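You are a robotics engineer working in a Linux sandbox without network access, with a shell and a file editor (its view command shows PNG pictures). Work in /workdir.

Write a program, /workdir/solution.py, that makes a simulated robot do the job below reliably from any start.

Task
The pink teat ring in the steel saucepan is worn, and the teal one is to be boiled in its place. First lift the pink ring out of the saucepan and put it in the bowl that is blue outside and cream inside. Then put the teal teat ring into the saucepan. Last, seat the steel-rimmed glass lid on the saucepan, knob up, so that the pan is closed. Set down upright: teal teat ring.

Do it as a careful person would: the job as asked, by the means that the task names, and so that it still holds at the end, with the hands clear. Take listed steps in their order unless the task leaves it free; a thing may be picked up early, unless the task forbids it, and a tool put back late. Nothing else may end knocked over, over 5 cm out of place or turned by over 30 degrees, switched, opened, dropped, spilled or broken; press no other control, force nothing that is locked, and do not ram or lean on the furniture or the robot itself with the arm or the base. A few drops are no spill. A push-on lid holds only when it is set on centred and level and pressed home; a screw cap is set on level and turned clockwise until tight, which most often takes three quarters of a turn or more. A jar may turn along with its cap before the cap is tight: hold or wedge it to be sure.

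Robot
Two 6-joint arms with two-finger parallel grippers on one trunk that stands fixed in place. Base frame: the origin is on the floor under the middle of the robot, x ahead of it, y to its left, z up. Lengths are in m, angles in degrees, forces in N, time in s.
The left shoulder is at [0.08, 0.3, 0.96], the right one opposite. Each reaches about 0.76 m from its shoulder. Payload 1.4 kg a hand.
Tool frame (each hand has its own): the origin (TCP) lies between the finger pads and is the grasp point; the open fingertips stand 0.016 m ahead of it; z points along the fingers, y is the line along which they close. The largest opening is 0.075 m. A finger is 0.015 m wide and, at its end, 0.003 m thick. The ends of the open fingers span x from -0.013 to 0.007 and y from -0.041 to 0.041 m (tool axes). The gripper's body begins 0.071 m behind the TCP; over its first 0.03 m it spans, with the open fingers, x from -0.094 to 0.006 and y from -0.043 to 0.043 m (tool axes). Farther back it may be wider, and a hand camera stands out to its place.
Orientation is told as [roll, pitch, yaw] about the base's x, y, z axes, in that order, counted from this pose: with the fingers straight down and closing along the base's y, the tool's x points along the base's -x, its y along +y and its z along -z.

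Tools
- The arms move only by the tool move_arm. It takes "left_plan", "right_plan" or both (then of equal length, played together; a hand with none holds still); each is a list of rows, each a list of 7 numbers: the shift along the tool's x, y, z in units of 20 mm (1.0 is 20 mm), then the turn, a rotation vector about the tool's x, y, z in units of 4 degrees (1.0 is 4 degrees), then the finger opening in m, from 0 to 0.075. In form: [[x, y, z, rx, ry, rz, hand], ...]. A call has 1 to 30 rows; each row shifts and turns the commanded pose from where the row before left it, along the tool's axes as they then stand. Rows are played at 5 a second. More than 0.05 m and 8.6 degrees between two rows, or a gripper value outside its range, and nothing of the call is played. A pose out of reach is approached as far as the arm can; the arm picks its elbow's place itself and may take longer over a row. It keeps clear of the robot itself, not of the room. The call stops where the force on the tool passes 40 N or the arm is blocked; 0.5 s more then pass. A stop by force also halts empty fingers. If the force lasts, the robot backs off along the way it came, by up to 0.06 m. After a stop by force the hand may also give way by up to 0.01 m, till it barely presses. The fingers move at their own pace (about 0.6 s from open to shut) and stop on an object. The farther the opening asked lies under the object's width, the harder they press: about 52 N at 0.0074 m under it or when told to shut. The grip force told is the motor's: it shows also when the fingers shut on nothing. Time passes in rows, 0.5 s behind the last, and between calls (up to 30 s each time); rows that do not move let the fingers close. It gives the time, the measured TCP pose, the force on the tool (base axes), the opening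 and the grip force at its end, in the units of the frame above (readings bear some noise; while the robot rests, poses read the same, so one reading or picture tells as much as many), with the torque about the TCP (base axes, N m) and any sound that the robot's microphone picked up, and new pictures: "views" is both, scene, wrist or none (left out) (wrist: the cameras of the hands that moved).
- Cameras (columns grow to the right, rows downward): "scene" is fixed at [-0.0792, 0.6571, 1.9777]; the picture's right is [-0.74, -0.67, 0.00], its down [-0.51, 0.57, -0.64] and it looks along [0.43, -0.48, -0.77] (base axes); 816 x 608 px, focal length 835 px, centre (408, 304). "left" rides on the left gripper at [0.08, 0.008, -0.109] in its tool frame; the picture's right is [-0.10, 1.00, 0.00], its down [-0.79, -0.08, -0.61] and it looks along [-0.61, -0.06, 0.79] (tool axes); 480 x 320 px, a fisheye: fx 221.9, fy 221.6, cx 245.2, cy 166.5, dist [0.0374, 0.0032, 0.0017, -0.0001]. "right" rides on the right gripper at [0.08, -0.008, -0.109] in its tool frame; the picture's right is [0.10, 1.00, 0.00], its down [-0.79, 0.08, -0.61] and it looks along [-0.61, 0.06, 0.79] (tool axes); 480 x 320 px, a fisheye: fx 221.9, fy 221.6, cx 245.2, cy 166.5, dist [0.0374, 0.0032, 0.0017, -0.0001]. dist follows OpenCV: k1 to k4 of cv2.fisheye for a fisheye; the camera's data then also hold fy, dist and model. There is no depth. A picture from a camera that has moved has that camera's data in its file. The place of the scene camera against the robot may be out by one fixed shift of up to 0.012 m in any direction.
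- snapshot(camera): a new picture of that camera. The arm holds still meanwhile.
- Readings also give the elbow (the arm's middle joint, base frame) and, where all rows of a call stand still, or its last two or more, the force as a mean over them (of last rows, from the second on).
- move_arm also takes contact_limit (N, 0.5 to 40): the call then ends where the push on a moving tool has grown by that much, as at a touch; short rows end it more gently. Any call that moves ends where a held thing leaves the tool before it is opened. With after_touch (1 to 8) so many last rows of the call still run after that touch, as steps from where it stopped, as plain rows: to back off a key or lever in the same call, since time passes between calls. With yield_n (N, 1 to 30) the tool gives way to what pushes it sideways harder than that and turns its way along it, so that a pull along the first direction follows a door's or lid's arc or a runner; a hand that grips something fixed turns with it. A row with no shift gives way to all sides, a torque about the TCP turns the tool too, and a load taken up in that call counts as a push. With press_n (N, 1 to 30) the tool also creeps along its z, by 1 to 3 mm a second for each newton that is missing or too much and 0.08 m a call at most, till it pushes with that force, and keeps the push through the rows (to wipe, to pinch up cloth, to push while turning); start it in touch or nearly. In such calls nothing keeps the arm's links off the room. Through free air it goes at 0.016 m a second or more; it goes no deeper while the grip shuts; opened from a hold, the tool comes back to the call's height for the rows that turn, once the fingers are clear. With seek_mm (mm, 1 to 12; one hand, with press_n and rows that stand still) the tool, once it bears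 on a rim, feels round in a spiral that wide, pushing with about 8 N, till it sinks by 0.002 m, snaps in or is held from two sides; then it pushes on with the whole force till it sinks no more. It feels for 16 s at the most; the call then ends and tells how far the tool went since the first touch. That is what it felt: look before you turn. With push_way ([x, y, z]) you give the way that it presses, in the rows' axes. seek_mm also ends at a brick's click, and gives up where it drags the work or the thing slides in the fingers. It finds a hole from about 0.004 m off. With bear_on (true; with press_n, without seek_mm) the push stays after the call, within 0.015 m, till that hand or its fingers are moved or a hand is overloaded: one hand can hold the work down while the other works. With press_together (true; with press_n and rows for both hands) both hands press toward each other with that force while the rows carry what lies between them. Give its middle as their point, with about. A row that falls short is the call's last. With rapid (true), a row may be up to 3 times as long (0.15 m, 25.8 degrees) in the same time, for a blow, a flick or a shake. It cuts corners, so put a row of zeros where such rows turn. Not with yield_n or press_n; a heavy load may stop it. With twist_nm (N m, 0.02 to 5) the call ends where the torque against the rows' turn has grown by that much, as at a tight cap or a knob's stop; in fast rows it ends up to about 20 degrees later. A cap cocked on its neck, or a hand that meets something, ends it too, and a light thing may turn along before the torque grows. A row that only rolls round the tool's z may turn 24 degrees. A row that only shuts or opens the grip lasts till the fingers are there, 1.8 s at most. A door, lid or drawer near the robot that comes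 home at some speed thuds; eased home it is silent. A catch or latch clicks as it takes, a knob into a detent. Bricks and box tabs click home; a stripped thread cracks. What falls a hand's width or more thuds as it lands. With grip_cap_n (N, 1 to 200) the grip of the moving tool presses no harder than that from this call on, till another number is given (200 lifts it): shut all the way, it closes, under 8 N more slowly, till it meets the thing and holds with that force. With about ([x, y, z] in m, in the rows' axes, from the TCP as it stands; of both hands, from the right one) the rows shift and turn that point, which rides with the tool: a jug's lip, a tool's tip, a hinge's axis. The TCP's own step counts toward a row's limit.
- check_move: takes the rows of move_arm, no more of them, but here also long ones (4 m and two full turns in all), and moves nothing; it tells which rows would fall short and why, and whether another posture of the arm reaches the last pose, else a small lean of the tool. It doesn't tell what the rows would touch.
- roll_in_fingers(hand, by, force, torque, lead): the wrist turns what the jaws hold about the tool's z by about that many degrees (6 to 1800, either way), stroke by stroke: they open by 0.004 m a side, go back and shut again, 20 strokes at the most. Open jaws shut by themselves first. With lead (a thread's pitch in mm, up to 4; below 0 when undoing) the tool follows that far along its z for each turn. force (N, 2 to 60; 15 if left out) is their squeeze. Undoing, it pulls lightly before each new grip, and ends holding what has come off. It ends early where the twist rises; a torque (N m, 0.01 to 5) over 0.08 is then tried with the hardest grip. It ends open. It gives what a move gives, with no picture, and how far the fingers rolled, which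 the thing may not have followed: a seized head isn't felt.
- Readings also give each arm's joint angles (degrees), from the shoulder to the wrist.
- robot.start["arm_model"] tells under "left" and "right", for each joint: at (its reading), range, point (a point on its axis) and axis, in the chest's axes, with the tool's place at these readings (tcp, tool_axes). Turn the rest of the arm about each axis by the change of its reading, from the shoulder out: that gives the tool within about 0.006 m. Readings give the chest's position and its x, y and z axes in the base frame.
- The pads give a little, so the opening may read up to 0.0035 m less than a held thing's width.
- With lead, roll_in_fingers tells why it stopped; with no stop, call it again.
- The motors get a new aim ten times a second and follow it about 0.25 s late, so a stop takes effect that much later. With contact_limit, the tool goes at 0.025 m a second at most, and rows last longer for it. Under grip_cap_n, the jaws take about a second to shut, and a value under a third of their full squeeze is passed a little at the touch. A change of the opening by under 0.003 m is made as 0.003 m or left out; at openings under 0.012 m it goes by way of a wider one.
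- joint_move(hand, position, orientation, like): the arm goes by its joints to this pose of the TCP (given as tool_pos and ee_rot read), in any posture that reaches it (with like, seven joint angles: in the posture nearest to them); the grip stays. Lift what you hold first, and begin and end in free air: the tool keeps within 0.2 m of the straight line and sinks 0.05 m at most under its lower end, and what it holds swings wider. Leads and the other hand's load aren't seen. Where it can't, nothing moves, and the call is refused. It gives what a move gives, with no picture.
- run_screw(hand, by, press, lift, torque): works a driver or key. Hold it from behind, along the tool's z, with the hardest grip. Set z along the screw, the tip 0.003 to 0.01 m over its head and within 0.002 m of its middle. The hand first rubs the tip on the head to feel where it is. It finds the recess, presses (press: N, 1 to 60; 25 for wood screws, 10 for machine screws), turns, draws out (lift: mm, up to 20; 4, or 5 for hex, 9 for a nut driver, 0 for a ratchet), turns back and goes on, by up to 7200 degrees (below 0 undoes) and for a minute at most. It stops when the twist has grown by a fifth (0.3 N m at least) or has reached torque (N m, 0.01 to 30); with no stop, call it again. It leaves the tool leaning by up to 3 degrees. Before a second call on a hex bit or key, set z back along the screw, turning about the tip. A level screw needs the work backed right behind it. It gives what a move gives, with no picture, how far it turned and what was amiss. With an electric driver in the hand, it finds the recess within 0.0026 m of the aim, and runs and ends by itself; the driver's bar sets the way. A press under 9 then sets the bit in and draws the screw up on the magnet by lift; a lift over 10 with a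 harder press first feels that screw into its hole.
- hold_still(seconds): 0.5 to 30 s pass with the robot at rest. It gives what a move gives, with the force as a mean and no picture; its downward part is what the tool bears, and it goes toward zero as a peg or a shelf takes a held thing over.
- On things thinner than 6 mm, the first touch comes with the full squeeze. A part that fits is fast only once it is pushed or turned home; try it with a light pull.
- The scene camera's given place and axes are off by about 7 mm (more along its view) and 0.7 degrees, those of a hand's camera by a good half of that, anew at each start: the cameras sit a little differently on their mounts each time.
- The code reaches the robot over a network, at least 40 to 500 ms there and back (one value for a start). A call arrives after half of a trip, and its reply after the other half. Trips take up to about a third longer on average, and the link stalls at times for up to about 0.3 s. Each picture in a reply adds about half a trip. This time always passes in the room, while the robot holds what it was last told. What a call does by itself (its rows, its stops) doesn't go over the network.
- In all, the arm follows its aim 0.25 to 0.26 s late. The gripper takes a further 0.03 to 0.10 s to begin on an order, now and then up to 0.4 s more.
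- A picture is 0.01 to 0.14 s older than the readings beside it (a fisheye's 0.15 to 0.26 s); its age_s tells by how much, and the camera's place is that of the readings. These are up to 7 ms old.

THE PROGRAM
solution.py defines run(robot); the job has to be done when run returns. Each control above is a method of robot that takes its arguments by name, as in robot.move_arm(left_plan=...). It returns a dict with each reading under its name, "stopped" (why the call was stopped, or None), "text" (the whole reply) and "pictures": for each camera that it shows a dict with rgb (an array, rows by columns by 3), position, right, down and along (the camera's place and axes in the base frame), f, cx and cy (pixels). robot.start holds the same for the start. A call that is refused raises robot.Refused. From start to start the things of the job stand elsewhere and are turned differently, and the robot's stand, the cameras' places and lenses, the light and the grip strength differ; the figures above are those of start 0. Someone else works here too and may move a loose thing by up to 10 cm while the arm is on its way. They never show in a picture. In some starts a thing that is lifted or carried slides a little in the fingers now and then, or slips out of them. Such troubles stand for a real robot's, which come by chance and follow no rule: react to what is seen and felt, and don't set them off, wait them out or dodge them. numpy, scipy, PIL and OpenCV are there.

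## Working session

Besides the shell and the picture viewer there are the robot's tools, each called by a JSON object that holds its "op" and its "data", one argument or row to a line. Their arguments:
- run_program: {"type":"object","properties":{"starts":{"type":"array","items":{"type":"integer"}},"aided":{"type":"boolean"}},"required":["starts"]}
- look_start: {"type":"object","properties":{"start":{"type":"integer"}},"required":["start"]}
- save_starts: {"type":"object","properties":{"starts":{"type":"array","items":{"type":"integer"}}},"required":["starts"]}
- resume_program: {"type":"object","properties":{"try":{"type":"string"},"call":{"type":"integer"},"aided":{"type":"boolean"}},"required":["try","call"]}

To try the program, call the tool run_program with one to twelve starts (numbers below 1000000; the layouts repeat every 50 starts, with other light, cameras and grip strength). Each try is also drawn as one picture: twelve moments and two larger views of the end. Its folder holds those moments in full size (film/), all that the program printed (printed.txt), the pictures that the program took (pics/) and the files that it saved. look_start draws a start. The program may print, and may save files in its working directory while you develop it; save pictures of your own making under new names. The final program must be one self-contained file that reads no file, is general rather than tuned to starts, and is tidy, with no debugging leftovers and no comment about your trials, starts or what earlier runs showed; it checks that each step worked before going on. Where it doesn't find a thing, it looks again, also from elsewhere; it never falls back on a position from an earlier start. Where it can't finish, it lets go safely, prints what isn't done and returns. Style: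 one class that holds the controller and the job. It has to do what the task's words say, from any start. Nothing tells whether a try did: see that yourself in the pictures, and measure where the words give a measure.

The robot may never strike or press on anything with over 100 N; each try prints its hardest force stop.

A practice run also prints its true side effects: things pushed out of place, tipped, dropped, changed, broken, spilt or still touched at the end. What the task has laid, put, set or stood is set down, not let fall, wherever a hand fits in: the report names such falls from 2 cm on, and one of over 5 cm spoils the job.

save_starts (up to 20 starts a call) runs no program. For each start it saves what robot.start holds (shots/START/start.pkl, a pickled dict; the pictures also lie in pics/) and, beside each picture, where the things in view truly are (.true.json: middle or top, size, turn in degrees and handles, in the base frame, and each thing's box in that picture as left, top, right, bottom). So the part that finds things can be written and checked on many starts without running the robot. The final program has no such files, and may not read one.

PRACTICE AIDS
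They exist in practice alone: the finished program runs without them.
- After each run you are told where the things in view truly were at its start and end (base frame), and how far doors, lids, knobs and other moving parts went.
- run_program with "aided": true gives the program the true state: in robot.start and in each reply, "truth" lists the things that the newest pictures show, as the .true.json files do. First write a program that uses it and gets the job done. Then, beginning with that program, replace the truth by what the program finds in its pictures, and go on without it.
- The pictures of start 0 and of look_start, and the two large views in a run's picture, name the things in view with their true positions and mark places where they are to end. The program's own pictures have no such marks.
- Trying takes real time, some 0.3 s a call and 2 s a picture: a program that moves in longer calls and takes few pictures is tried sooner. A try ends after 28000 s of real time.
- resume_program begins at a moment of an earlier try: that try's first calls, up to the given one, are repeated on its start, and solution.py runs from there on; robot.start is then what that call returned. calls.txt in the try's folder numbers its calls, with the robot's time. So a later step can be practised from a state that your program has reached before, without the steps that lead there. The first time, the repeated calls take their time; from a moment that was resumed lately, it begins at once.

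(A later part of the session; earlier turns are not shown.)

{"op": "run_program", "data": {
  "starts": [1404,1409,1410,1415,1421,1427,1432,1435,1439,1442,1446,1449]
}}

```text
start 1404: the program ran to its end; ended at 184 s after 124 calls; force stops 0; side effects: none; picture: runs/039_start1404/film.png
truly, at the start (base frame, m): teat ring middle [0.5, 0.03, 0.881], turned -90.0 degrees; cereal bowl middle [0.457, -0.201, 0.884], turned -62.0 degrees; teat ring middle [0.699, 0.263, 0.876], turned -115.0 degrees; saucepan middle [0.583, 0.03, 0.899], turned 0.0 degrees; saucepan lid middle [0.47, 0.368, 0.879], turned -48.0 degrees; top drawer middle [0.549, 0.197, 0.706], slid to 0.0 (shut 0.0, open 0.38); kitchen scale middle [0.715, -0.32, 0.859], turned -87.0 degrees; pan cupboard left door middle [0.369, -0.286, 0.454], turned to 0.0 degrees (shut 0.0, open 100.0); teat cover middle [0.637, 0.583, 0.875], turned -90.0 degrees
truly, at the end (base frame, m): teat ring middle [0.458, -0.201, 0.884], turned -113.0 degrees; cereal bowl middle [0.457, -0.201, 0.884], turned -62.0 degrees; teat ring middle [0.495, 0.039, 0.881], turned -162.0 degrees; saucepan middle [0.583, 0.03, 0.899], turned 0.0 degrees; saucepan lid middle [0.501, 0.029, 0.966], turned -89.0 degrees
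truly, parts that move: top drawer slides from 0 (shut) to 380 (open) mm: 0 at the start, 0 to 0 on the way, 0 at the end; pan cupboard left door turns from 0 (shut) to 100 (open) degrees: 0 at the start, 0 to 0 on the way, 0 at the end; kitchen scale tare button slides from 0 (shut) to 2 (open) mm: -0 at the start, -0 to -0 on the way, -0 at the end; kettle switch turns from 0 (shut) to 14 (open) degrees: 0 at the start, 0 to 0 on the way, 0 at the end; kettle lid turns from 0 (shut) to 85 (open) degrees: -0 at the start, -0 to -0 on the way, -0 at the end

start 1409: the program ran to its end; ended at 230 s after 119 calls; force stops 0; side effects: none; picture: runs/039_start1409/film.png
truly, at the start (base frame, m): teat ring middle [0.5, 0.08, 0.881], turned -90.0 degrees; cereal bowl middle [0.462, -0.211, 0.884], turned -135.0 degrees; teat ring middle [0.738, 0.253, 0.876], turned -97.0 degrees; saucepan middle [0.583, 0.08, 0.899], turned 0.0 degrees; saucepan lid middle [0.572, 0.396, 0.879], turned 126.0 degrees; top drawer middle [0.549, 0.247, 0.706], slid to 0.0 (shut 0.0, open 0.38); kitchen scale tare button middle [0.632, -0.329, 0.869], slid to -0.0 (shut 0.0, open 0.002); spare teat cover middle [0.8, 0.3, 0.875], turned -90.0 degrees; kitchen scale middle [0.715, -0.27, 0.859], turned -87.0 degrees; teat cover middle [0.637, 0.633, 0.875], turned -90.0 degrees; middle drawer middle [0.539, 0.247, 0.478], slid to 0.0 (shut 0.0, open 0.38); pan cupboard left door middle [0.369, -0.236, 0.454], turned to 0.0 degrees (shut 0.0, open 100.0)
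truly, at the end (base frame, m): teat ring middle [0.464, -0.209, 0.884], turned -118.0 degrees; cereal bowl middle [0.462, -0.211, 0.884], turned -135.0 degrees; teat ring middle [0.499, 0.082, 0.881], turned -117.0 degrees; saucepan middle [0.583, 0.08, 0.899], turned 0.0 degrees; saucepan lid middle [0.5, 0.079, 0.966], turned 89.0 degrees; kitchen scale tare button middle [0.632, -0.329, 0.869], slid to -0.0 (shut 0.0, open 0.002)
truly, parts that move: top drawer slides from 0 (shut) to 380 (open) mm: 0 at the start, 0 to 0 on the way, 0 at the end; kitchen scale tare button slides from 0 (shut) to 2 (open) mm: -0 at the start, -0 to -0 on the way, -0 at the end; middle drawer slides from 0 (shut) to 380 (open) mm: 0 at the start, 0 to 0 on the way, 0 at the end; pan cupboard left door turns from 0 (shut) to 100 (open) degrees: 0 at the start, 0 to 0 on the way, 0 at the end; microwave door turns from 0 (shut) to 100 (open) degrees: 0 at the start, 0 to 0 on the way, 0 at the end; kettle switch turns from 0 (shut) to 14 (open) degrees: 0 at the start, 0 to 0 on the way, 0 at the end; kettle lid turns from 0 (shut) to 85 (open) degrees: -0 at the start, -0 to -0 on the way, -0 at the end

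start 1410: the program ran to its end; ended at 158 s after 110 calls; force stops 0; side effects: none; picture: runs/039_start1410/film.png
truly, at the start (base frame, m): teat ring middle [0.5, 0.08, 0.881], turned -90.0 degrees; cereal bowl middle [0.402, -0.239, 0.884], turned 136.0 degrees; teat ring middle [0.637, 0.252, 0.876], turned -62.0 degrees; saucepan middle [0.583, 0.08, 0.899], turned 0.0 degrees; saucepan lid middle [0.411, 0.313, 0.879], turned 113.0 degrees; kitchen scale tare button middle [0.632, -0.329, 0.869], slid to -0.0 (shut 0.0, open 0.002); top drawer middle [0.549, 0.247, 0.706], slid to 0.0 (shut 0.0, open 0.38); kitchen scale middle [0.715, -0.27, 0.859], turned -87.0 degrees; microwave door middle [0.668, -0.584, 0.991], turned to 0.0 degrees (shut 0.0, open 100.0); pan cupboard left door middle [0.369, -0.236, 0.454], turned to 0.0 degrees (shut 0.0, open 100.0)
truly, at the end (base frame, m): teat ring middle [0.405, -0.238, 0.884], turned -122.0 degrees; cereal bowl middle [0.402, -0.239, 0.884], turned 136.0 degrees; teat ring middle [0.498, 0.082, 0.881], turned -84.0 degrees; saucepan middle [0.583, 0.08, 0.899], turned 0.0 degrees; saucepan lid middle [0.501, 0.08, 0.965], turned 83.0 degrees; kitchen scale tare button middle [0.632, -0.329, 0.869], slid to -0.0 (shut 0.0, open 0.002)
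truly, parts that move: kitchen scale tare button slides from 0 (shut) to 2 (open) mm: -0 at the start, -0 to -0 on the way, -0 at the end; top drawer slides from 0 (shut) to 380 (open) mm: 0 at the start, 0 to 0 on the way, 0 at the end; microwave door turns from 0 (shut) to 100 (open) degrees: 0 at the start, 0 to 0 on the way, 0 at the end; pan cupboard left door turns from 0 (shut) to 100 (open) degrees: 0 at the start, 0 to 0 on the way, 0 at the end; kettle switch turns from 0 (shut) to 14 (open) degrees: 0 at the start, 0 to 0 on the way, 0 at the end; middle drawer slides from 0 (shut) to 380 (open) mm: 0 at the start, 0 to 0 on the way, 0 at the end

start 1415: the program ran to its end; ended at 180 s after 124 calls; force stops 0; side effects: none; picture: runs/039_start1415/film.png
truly, at the start (base frame, m): teat ring middle [0.5, -0.02, 0.881], turned -90.0 degrees; cereal bowl middle [0.459, -0.295, 0.884], turned -97.0 degrees; teat ring middle [0.576, 0.129, 0.876], turned -101.0 degrees; saucepan middle [0.583, -0.02, 0.899], turned 0.0 degrees; saucepan lid middle [0.434, 0.3, 0.879], turned 128.0 degrees; top drawer middle [0.549, 0.147, 0.706], slid to 0.0 (shut 0.0, open 0.38); kitchen scale tare button middle [0.632, -0.429, 0.869], slid to -0.0 (shut 0.0, open 0.002); teat cover middle [0.637, 0.533, 0.875], turned -90.0 degrees; kitchen scale middle [0.715, -0.37, 0.859], turned -87.0 degrees; pan cupboard left door middle [0.369, -0.336, 0.454], turned to 0.0 degrees (shut 0.0, open 100.0)
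truly, at the end (base frame, m): teat ring middle [0.459, -0.3, 0.884], turned -122.0 degrees; cereal bowl middle [0.459, -0.295, 0.884], turned -97.0 degrees; teat ring middle [0.501, -0.019, 0.881], turned -118.0 degrees; saucepan middle [0.583, -0.02, 0.899], turned 0.0 degrees; saucepan lid middle [0.5, -0.021, 0.965], turned 95.0 degrees; kitchen scale tare button middle [0.632, -0.429, 0.869], slid to -0.0 (shut 0.0, open 0.002)
truly, parts that move: top drawer slides from 0 (shut) to 380 (open) mm: 0 at the start, 0 to 0 on the way, 0 at the end; kitchen scale tare button slides from 0 (shut) to 2 (open) mm: -0 at the start, -0 to -0 on the way, -0 at the end; pan cupboard left door turns from 0 (shut) to 100 (open) degrees: 0 at the start, 0 to 0 on the way, 0 at the end; microwave door turns from 0 (shut) to 100 (open) degrees: 0 at the start, 0 to 0 on the way, 0 at the end; middle drawer slides from 0 (shut) to 380 (open) mm: 0 at the start, 0 to 0 on the way, 0 at the end

start 1421: the program ran to its end; ended at 180 s after 130 calls; force stops 0; side effects: none; picture: runs/039_start1421/film.png
truly, at the start (base frame, m): teat ring middle [0.55, 0.03, 0.881], turned -90.0 degrees; cereal bowl middle [0.441, -0.197, 0.884], turned -170.0 degrees; teat ring middle [0.742, 0.216, 0.876], turned -175.0 degrees; saucepan middle [0.633, 0.03, 0.899], turned 0.0 degrees; saucepan lid middle [0.485, 0.308, 0.879], turned -31.0 degrees; top drawer middle [0.599, 0.197, 0.706], slid to 0.0 (shut 0.0, open 0.38); kitchen scale tare button middle [0.682, -0.379, 0.869], slid to -0.0 (shut 0.0, open 0.002); teat cover middle [0.687, 0.583, 0.875], turned -90.0 degrees; pan cupboard left door middle [0.419, -0.286, 0.454], turned to 0.0 degrees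 (shut 0.0, open 100.0)
truly, at the end (base frame, m): teat ring middle [0.442, -0.198, 0.884], turned -109.0 degrees; cereal bowl middle [0.441, -0.197, 0.884], turned -170.0 degrees; teat ring middle [0.553, 0.03, 0.881], turned 162.0 degrees; saucepan middle [0.633, 0.03, 0.899], turned 0.0 degrees; saucepan lid middle [0.55, 0.029, 0.965], turned -62.0 degrees
truly, parts that move: top drawer slides from 0 (shut) to 380 (open) mm: 0 at the start, 0 to 0 on the way, 0 at the end; kitchen scale tare button slides from 0 (shut) to 2 (open) mm: -0 at the start, -0 to -0 on the way, -0 at the end; pan cupboard left door turns from 0 (shut) to 100 (open) degrees: 0 at the start, 0 to 0 on the way, 0 at the end; kettle switch turns from 0 (shut) to 14 (open) degrees: 0 at the start, 0 to 0 on the way, 0 at the end; kettle lid turns from 0 (shut) to 85 (open) degrees: -0 at the start, -0 to -0 on the way, -0 at the end; middle drawer slides from 0 (shut) to 380 (open) mm: 0 at the start, 0 to 0 on the way, 0 at the end

start 1427: the program ran to its end; ended at 190 s after 119 calls; force stops 0; side effects: none; picture: runs/039_start1427/film.png
truly, at the start (base frame, m): teat ring middle [0.5, 0.03, 0.881], turned -90.0 degrees; cereal bowl middle [0.442, -0.202, 0.884], turned -151.0 degrees; teat ring middle [0.702, 0.186, 0.876], turned -41.0 degrees; saucepan middle [0.583, 0.03, 0.899], turned 0.0 degrees; saucepan lid middle [0.454, 0.336, 0.879], turned 110.0 degrees; top drawer middle [0.549, 0.197, 0.706], slid to 0.0 (shut 0.0, open 0.38); kitchen scale tare button middle [0.632, -0.379, 0.869], slid to -0.0 (shut 0.0, open 0.002); kitchen scale middle [0.715, -0.32, 0.859], turned -87.0 degrees; pan cupboard left door middle [0.369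, -0.286, 0.454], turned to 0.0 degrees (shut 0.0, open 100.0); teat cover middle [0.637, 0.583, 0.875], turned -90.0 degrees
truly, at the end (base frame, m): teat ring middle [0.443, -0.2, 0.884], turned -112.0 degrees; cereal bowl middle [0.442, -0.202, 0.884], turned -151.0 degrees; teat ring middle [0.497, 0.033, 0.881], turned -62.0 degrees; saucepan middle [0.583, 0.03, 0.899], turned 0.0 degrees; saucepan lid middle [0.5, 0.029, 0.965], turned 72.0 degrees; kitchen scale tare button middle [0.632, -0.379, 0.869], slid to -0.0 (shut 0.0, open 0.002)
truly, parts that move: top drawer slides from 0 (shut) to 380 (open) mm: 0 at the start, 0 to 0 on the way, 0 at the end; kitchen scale tare button slides from 0 (shut) to 2 (open) mm: -0 at the start, -0 to -0 on the way, -0 at the end; pan cupboard left door turns from 0 (shut) to 100 (open) degrees: 0 at the start, 0 to 0 on the way, 0 at the end; kettle switch turns from 0 (shut) to 14 (open) degrees: 0 at the start, 0 to 0 on the way, 0 at the end; middle drawer slides from 0 (shut) to 380 (open) mm: 0 at the start, 0 to 0 on the way, 0 at the end

start 1432: the program ran to its end; ended at 173 s after 121 calls; force stops 0; side effects: none; picture: runs/039_start1432/film.png
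truly, at the start (base frame, m): teat ring middle [0.55, -0.02, 0.881], turned -90.0 degrees; cereal bowl middle [0.463, -0.23, 0.884], turned -85.0 degrees; teat ring middle [0.779, 0.182, 0.876], turned 128.0 degrees; saucepan middle [0.633, -0.02, 0.899], turned 0.0 degrees; saucepan lid middle [0.485, 0.287, 0.879], turned -94.0 degrees; top drawer middle [0.599, 0.147, 0.706], slid to 0.0 (shut 0.0, open 0.38); teat cover middle [0.687, 0.533, 0.875], turned -90.0 degrees; kitchen scale tare button middle [0.682, -0.429, 0.869], slid to -0.0 (shut 0.0, open 0.002); pan cupboard left door middle [0.419, -0.336, 0.454], turned to 0.0 degrees (shut 0.0, open 100.0)
truly, at the end (base frame, m): teat ring middle [0.466, -0.23, 0.884], turned -109.0 degrees; cereal bowl middle [0.463, -0.23, 0.884], turned -85.0 degrees; teat ring middle [0.549, -0.017, 0.881], turned 114.0 degrees; saucepan middle [0.633, -0.02, 0.899], turned 0.0 degrees; saucepan lid middle [0.55, -0.021, 0.965], turned -126.0 degrees
truly, parts that move: top drawer slides from 0 (shut) to 380 (open) mm: 0 at the start, 0 to 0 on the way, 0 at the end; kitchen scale tare button slides from 0 (shut) to 2 (open) mm: -0 at the start, -0 to -0 on the way, -0 at the end; pan cupboard left door turns from 0 (shut) to 100 (open) degrees: 0 at the start, 0 to 0 on the way, 0 at the end; kettle switch turns from 0 (shut) to 14 (open) degrees: 0 at the start, 0 to 0 on the way, 0 at the end; kettle lid turns from 0 (shut) to 85 (open) degrees: -0 at the start, -0 to -0 on the way, -0 at the end

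start 1435: the program ran to its end; ended at 185 s after 116 calls; force stops 0; side effects: none; picture: runs/039_start1435/film.png
truly, at the start (base frame, m): teat ring middle [0.5, -0.02, 0.881], turned -90.0 degrees; cereal bowl middle [0.453, -0.314, 0.884], turned -61.0 degrees; teat ring middle [0.727, 0.207, 0.876], turned -18.0 degrees; saucepan middle [0.583, -0.02, 0.899], turned 0.0 degrees; saucepan lid middle [0.469, 0.297, 0.879], turned 0.0 degrees; top drawer middle [0.549, 0.147, 0.706], slid to 0.0 (shut 0.0, open 0.38); teat cover middle [0.637, 0.533, 0.875], turned -90.0 degrees; kitchen scale tare button middle [0.632, -0.429, 0.869], slid to -0.0 (shut 0.0, open 0.002); spare teat cover middle [0.8, 0.2, 0.875], turned -90.0 degrees; kitchen scale middle [0.715, -0.37, 0.859], turned -87.0 degrees; pan cupboard left door middle [0.369, -0.336, 0.454], turned to 0.0 degrees (shut 0.0, open 100.0)
truly, at the end (base frame, m): teat ring middle [0.455, -0.315, 0.884], turned -123.0 degrees; cereal bowl middle [0.453, -0.314, 0.884], turned -61.0 degrees; teat ring middle [0.497, -0.021, 0.881], turned -44.0 degrees; saucepan middle [0.583, -0.02, 0.899], turned 0.0 degrees; saucepan lid middle [0.5, -0.021, 0.965], turned -37.0 degrees; kitchen scale tare button middle [0.632, -0.429, 0.869], slid to -0.0 (shut 0.0, open 0.002)
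truly, parts that move: top drawer slides from 0 (shut) to 380 (open) mm: 0 at the start, 0 to 0 on the way, 0 at the end; kitchen scale tare button slides from 0 (shut) to 2 (open) mm: -0 at the start, -0 to -0 on the way, -0 at the end; pan cupboard left door turns from 0 (shut) to 100 (open) degrees: 0 at the start, 0 to 0 on the way, 0 at the end; microwave door turns from 0 (shut) to 100 (open) degrees: 0 at the start, 0 to 0 on the way, 0 at the end; kettle switch turns from 0 (shut) to 14 (open) degrees: 0 at the start, 0 to 0 on the way, 0 at the end; kettle lid turns from 0 (shut) to 85 (open) degrees: -0 at the start, -0 to -0 on the way, -0 at the end

start 1439: the program ran to its end; ended at 185 s after 112 calls; force stops 0; side effects: none; picture: runs/039_start1439/film.png
truly, at the start (base frame, m): teat ring middle [0.5, 0.03, 0.881], turned -90.0 degrees; cereal bowl middle [0.492, -0.262, 0.884], turned 167.0 degrees; teat ring middle [0.704, 0.162, 0.876], turned 95.0 degrees; saucepan middle [0.583, 0.03, 0.899], turned 0.0 degrees; saucepan lid middle [0.585, 0.345, 0.879], turned 104.0 degrees; top drawer middle [0.549, 0.197, 0.706], slid to 0.0 (shut 0.0, open 0.38); teat cover middle [0.637, 0.583, 0.875], turned -90.0 degrees; spare teat cover middle [0.8, 0.25, 0.875], turned -90.0 degrees; kitchen scale middle [0.715, -0.32, 0.859], turned -87.0 degrees; pan cupboard left door middle [0.369, -0.286, 0.454], turned to 0.0 degrees (shut 0.0, open 100.0); middle drawer middle [0.539, 0.197, 0.478], slid to 0.0 (shut 0.0, open 0.38)
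truly, at the end (base frame, m): teat ring middle [0.491, -0.262, 0.884], turned -121.0 degrees; cereal bowl middle [0.492, -0.262, 0.884], turned 167.0 degrees; teat ring middle [0.501, 0.032, 0.881], turned 77.0 degrees; saucepan middle [0.583, 0.03, 0.899], turned 0.0 degrees; saucepan lid middle [0.5, 0.029, 0.965], turned 67.0 degrees
truly, parts that move: top drawer slides from 0 (shut) to 380 (open) mm: 0 at the start, 0 to 0 on the way, 0 at the end; pan cupboard left door turns from 0 (shut) to 100 (open) degrees: 0 at the start, 0 to 0 on the way, 0 at the end; middle drawer slides from 0 (shut) to 380 (open) mm: 0 at the start, 0 to 0 on the way, 0 at the end; kitchen scale tare button slides from 0 (shut) to 2 (open) mm: -0 at the start, -0 to -0 on the way, -0 at the end; microwave door turns from 0 (shut) to 100 (open) degrees: 0 at the start, 0 to 0 on the way, 0 at the end; kettle switch turns from 0 (shut) to 14 (open) degrees: 0 at the start, 0 to 0 on the way, 0 at the end; kettle lid turns from 0 (shut) to 85 (open) degrees: -0 at the start, -0 to -0 on the way, -0 at the end

start 1442: the program ran to its end; ended at 205 s after 118 calls; force stops 0; side effects: none; picture: runs/039_start1442/film.png
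truly, at the start (base frame, m): teat ring middle [0.55, 0.08, 0.881], turned -90.0 degrees; cereal bowl middle [0.467, -0.255, 0.884], turned -1.0 degrees; teat ring middle [0.703, 0.321, 0.876], turned -1.0 degrees; saucepan middle [0.633, 0.08, 0.899], turned 0.0 degrees; saucepan lid middle [0.521, 0.36, 0.879], turned -105.0 degrees; top drawer middle [0.599, 0.247, 0.706], slid to 0.0 (shut 0.0, open 0.38); kitchen scale tare button middle [0.682, -0.329, 0.869], slid to -0.0 (shut 0.0, open 0.002); teat cover middle [0.687, 0.633, 0.875], turned -90.0 degrees; pan cupboard left door middle [0.419, -0.236, 0.454], turned to 0.0 degrees (shut 0.0, open 100.0)
truly, at the end (base frame, m): teat ring middle [0.469, -0.257, 0.884], turned -122.0 degrees; cereal bowl middle [0.467, -0.255, 0.884], turned -1.0 degrees; teat ring middle [0.55, 0.079, 0.881], turned -27.0 degrees; saucepan middle [0.633, 0.08, 0.899], turned 0.0 degrees; saucepan lid middle [0.551, 0.079, 0.966], turned -137.0 degrees
truly, parts that move: top drawer slides from 0 (shut) to 380 (open) mm: 0 at the start, 0 to 0 on the way, 0 at the end; kitchen scale tare button slides from 0 (shut) to 2 (open) mm: -0 at the start, -0 to -0 on the way, -0 at the end; pan cupboard left door turns from 0 (shut) to 100 (open) degrees: 0 at the start, 0 to 0 on the way, 0 at the end; microwave door turns from 0 (shut) to 100 (open) degrees: 0 at the start, 0 to 0 on the way, 0 at the end; kettle switch turns from 0 (shut) to 14 (open) degrees: 0 at the start, 0 to 0 on the way, 0 at the end; kettle lid turns from 0 (shut) to 85 (open) degrees: -0 at the start, -0 to -0 on the way, -0 at the end; middle drawer slides from 0 (shut) to 380 (open) mm: 0 at the start, 0 to 0 on the way, 0 at the end

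start 1446: the program ran to its end; ended at 164 s after 115 calls; force stops 0; side effects: none; picture: runs/039_start1446/film.png
truly, at the start (base frame, m): teat ring middle [0.5, -0.02, 0.881], turned -90.0 degrees; cereal bowl middle [0.377, -0.213, 0.884], turned -88.0 degrees; teat ring middle [0.681, 0.211, 0.876], turned 168.0 degrees; saucepan middle [0.583, -0.02, 0.899], turned 0.0 degrees; saucepan lid middle [0.454, 0.292, 0.879], turned 2.0 degrees; kitchen scale tare button middle [0.632, -0.429, 0.869], slid to -0.0 (shut 0.0, open 0.002); kitchen scale middle [0.715, -0.37, 0.859], turned -87.0 degrees; measuring jug middle [0.83, -0.247, 0.922], turned -90.0 degrees; top drawer middle [0.549, 0.147, 0.706], slid to 0.0 (shut 0.0, open 0.38); teat cover middle [0.637, 0.533, 0.875], turned -90.0 degrees; microwave door middle [0.668, -0.684, 0.991], turned to 0.0 degrees (shut 0.0, open 100.0); kettle base middle [0.86, -0.04, 0.861], turned -90.0 degrees; pan cupboard left door middle [0.369, -0.336, 0.454], turned to 0.0 degrees (shut 0.0, open 100.0)
truly, at the end (base frame, m): teat ring middle [0.377, -0.214, 0.884], turned -107.0 degrees; cereal bowl middle [0.377, -0.213, 0.884], turned -88.0 degrees; teat ring middle [0.5, -0.019, 0.881], turned 142.0 degrees; saucepan middle [0.583, -0.02, 0.899], turned 0.0 degrees; saucepan lid middle [0.5, -0.021, 0.965], turned -30.0 degrees; kitchen scale tare button middle [0.632, -0.429, 0.869], slid to -0.0 (shut 0.0, open 0.002)
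truly, parts that move: kitchen scale tare button slides from 0 (shut) to 2 (open) mm: -0 at the start, -0 to -0 on the way, -0 at the end; top drawer slides from 0 (shut) to 380 (open) mm: 0 at the start, 0 to 0 on the way, 0 at the end; microwave door turns from 0 (shut) to 100 (open) degrees: 0 at the start, 0 to 0 on the way, 0 at the end; pan cupboard left door turns from 0 (shut) to 100 (open) degrees: 0 at the start, 0 to 0 on the way, 0 at the end; kettle switch turns from 0 (shut) to 14 (open) degrees: 0 at the start, 0 to 0 on the way, 0 at the end; kettle lid turns from 0 (shut) to 85 (open) degrees: -0 at the start, -0 to -0 on the way, -0 at the end

start 1449: the program ran to its end; ended at 178 s after 116 calls; force stops 0; side effects: none; picture: runs/039_start1449/film.png
truly, at the start (base frame, m): teat ring middle [0.5, 0.03, 0.881], turned -90.0 degrees; cereal bowl middle [0.446, -0.211, 0.884], turned 126.0 degrees; teat ring middle [0.645, 0.261, 0.876], turned -160.0 degrees; saucepan middle [0.583, 0.03, 0.899], turned 0.0 degrees; saucepan lid middle [0.465, 0.342, 0.879], turned 139.0 degrees; top drawer middle [0.549, 0.197, 0.706], slid to 0.0 (shut 0.0, open 0.38); kitchen scale tare button middle [0.632, -0.379, 0.869], slid to -0.0 (shut 0.0, open 0.002); kitchen scale middle [0.715, -0.32, 0.859], turned -87.0 degrees; pan cupboard left door middle [0.369, -0.286, 0.454], turned to 0.0 degrees (shut 0.0, open 100.0); teat cover middle [0.637, 0.583, 0.875], turned -90.0 degrees
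truly, at the end (base frame, m): teat ring middle [0.448, -0.209, 0.884], turned -113.0 degrees; cereal bowl middle [0.446, -0.211, 0.884], turned 126.0 degrees; teat ring middle [0.5, 0.031, 0.881], turned 174.0 degrees; saucepan middle [0.583, 0.03, 0.899], turned 0.0 degrees; saucepan lid middle [0.5, 0.029, 0.965], turned 107.0 degrees; kitchen scale tare button middle [0.632, -0.379, 0.869], slid to -0.0 (shut 0.0, open 0.002)
truly, parts that move: top drawer slides from 0 (shut) to 380 (open) mm: 0 at the start, 0 to 0 on the way, 0 at the end; kitchen scale tare button slides from 0 (shut) to 2 (open) mm: -0 at the start, -0 to -0 on the way, -0 at the end; pan cupboard left door turns from 0 (shut) to 100 (open) degrees: 0 at the start, 0 to 0 on the way, 0 at the end; kettle switch turns from 0 (shut) to 14 (open) degrees: 0 at the start, 0 to 0 on the way, 0 at the end; middle drawer slides from 0 (shut) to 380 (open) mm: 0 at the start, 0 to 0 on the way, 0 at the end; kettle lid turns from 0 (shut) to 85 (open) degrees: -0 at the start, -0 to -0 on the way, -0 at the end
```

View /workdir/runs/039_start1449/film.png

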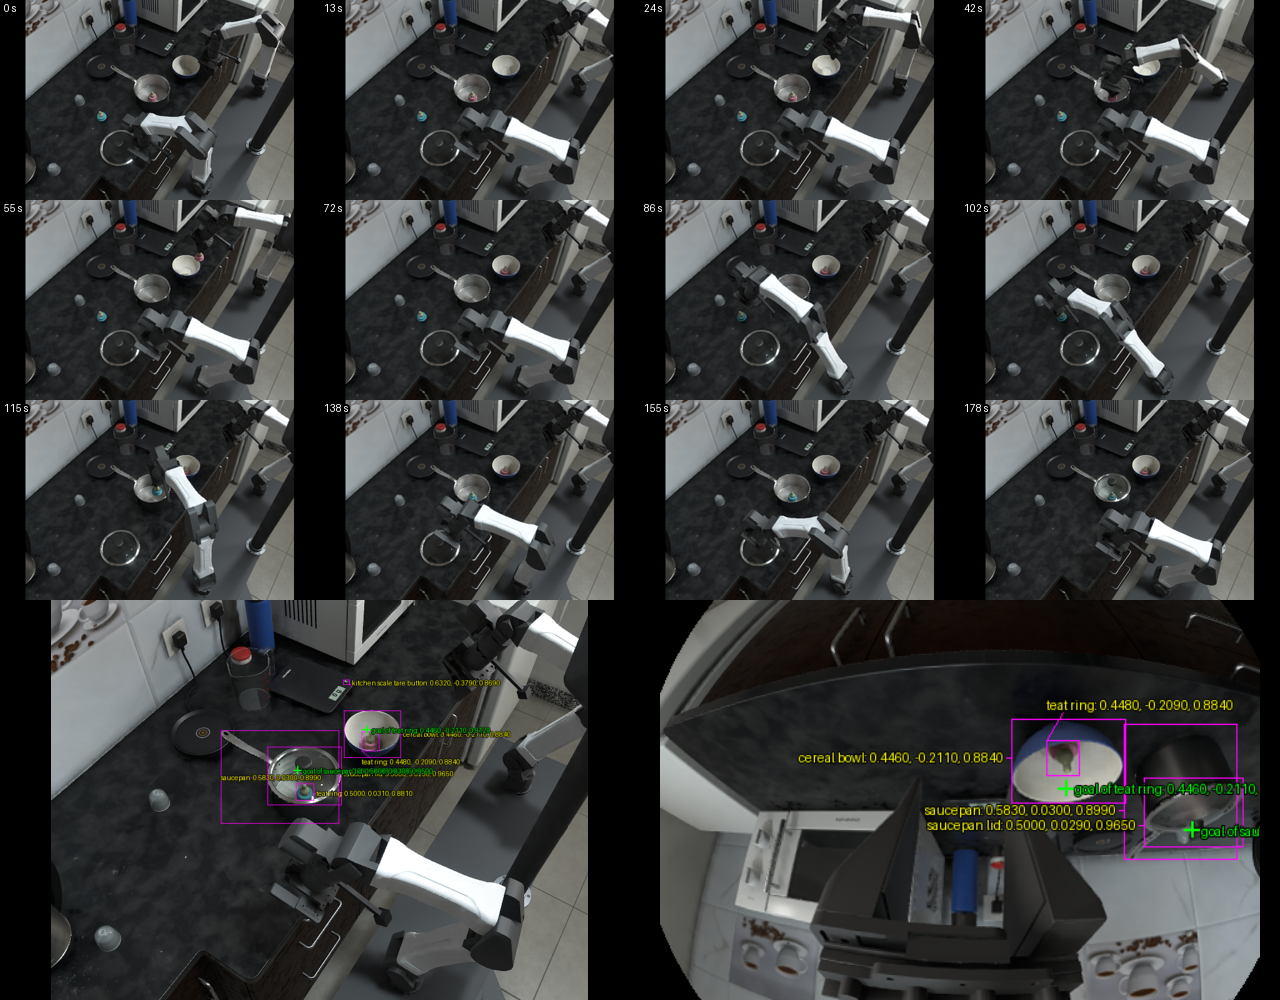

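```bash
cd /workdir && cmp solution.py final.py && echo same; for d in runs/03[459]_start*; do [ -s $d/printed.txt ] && echo "$d: $(cat $d/printed.txt | tr '\n' '|')"; done; ls -d runs/03[459]_start* | wc -l
```

```text
same
runs/034_start812: The glass lid is not in the fingers any more.|
runs/035_start1013: The teal ring is not in the fingers any more.|The teal ring is not in the fingers any more.|
runs/035_start1070: The glass lid is not in the fingers any more.|
36
```

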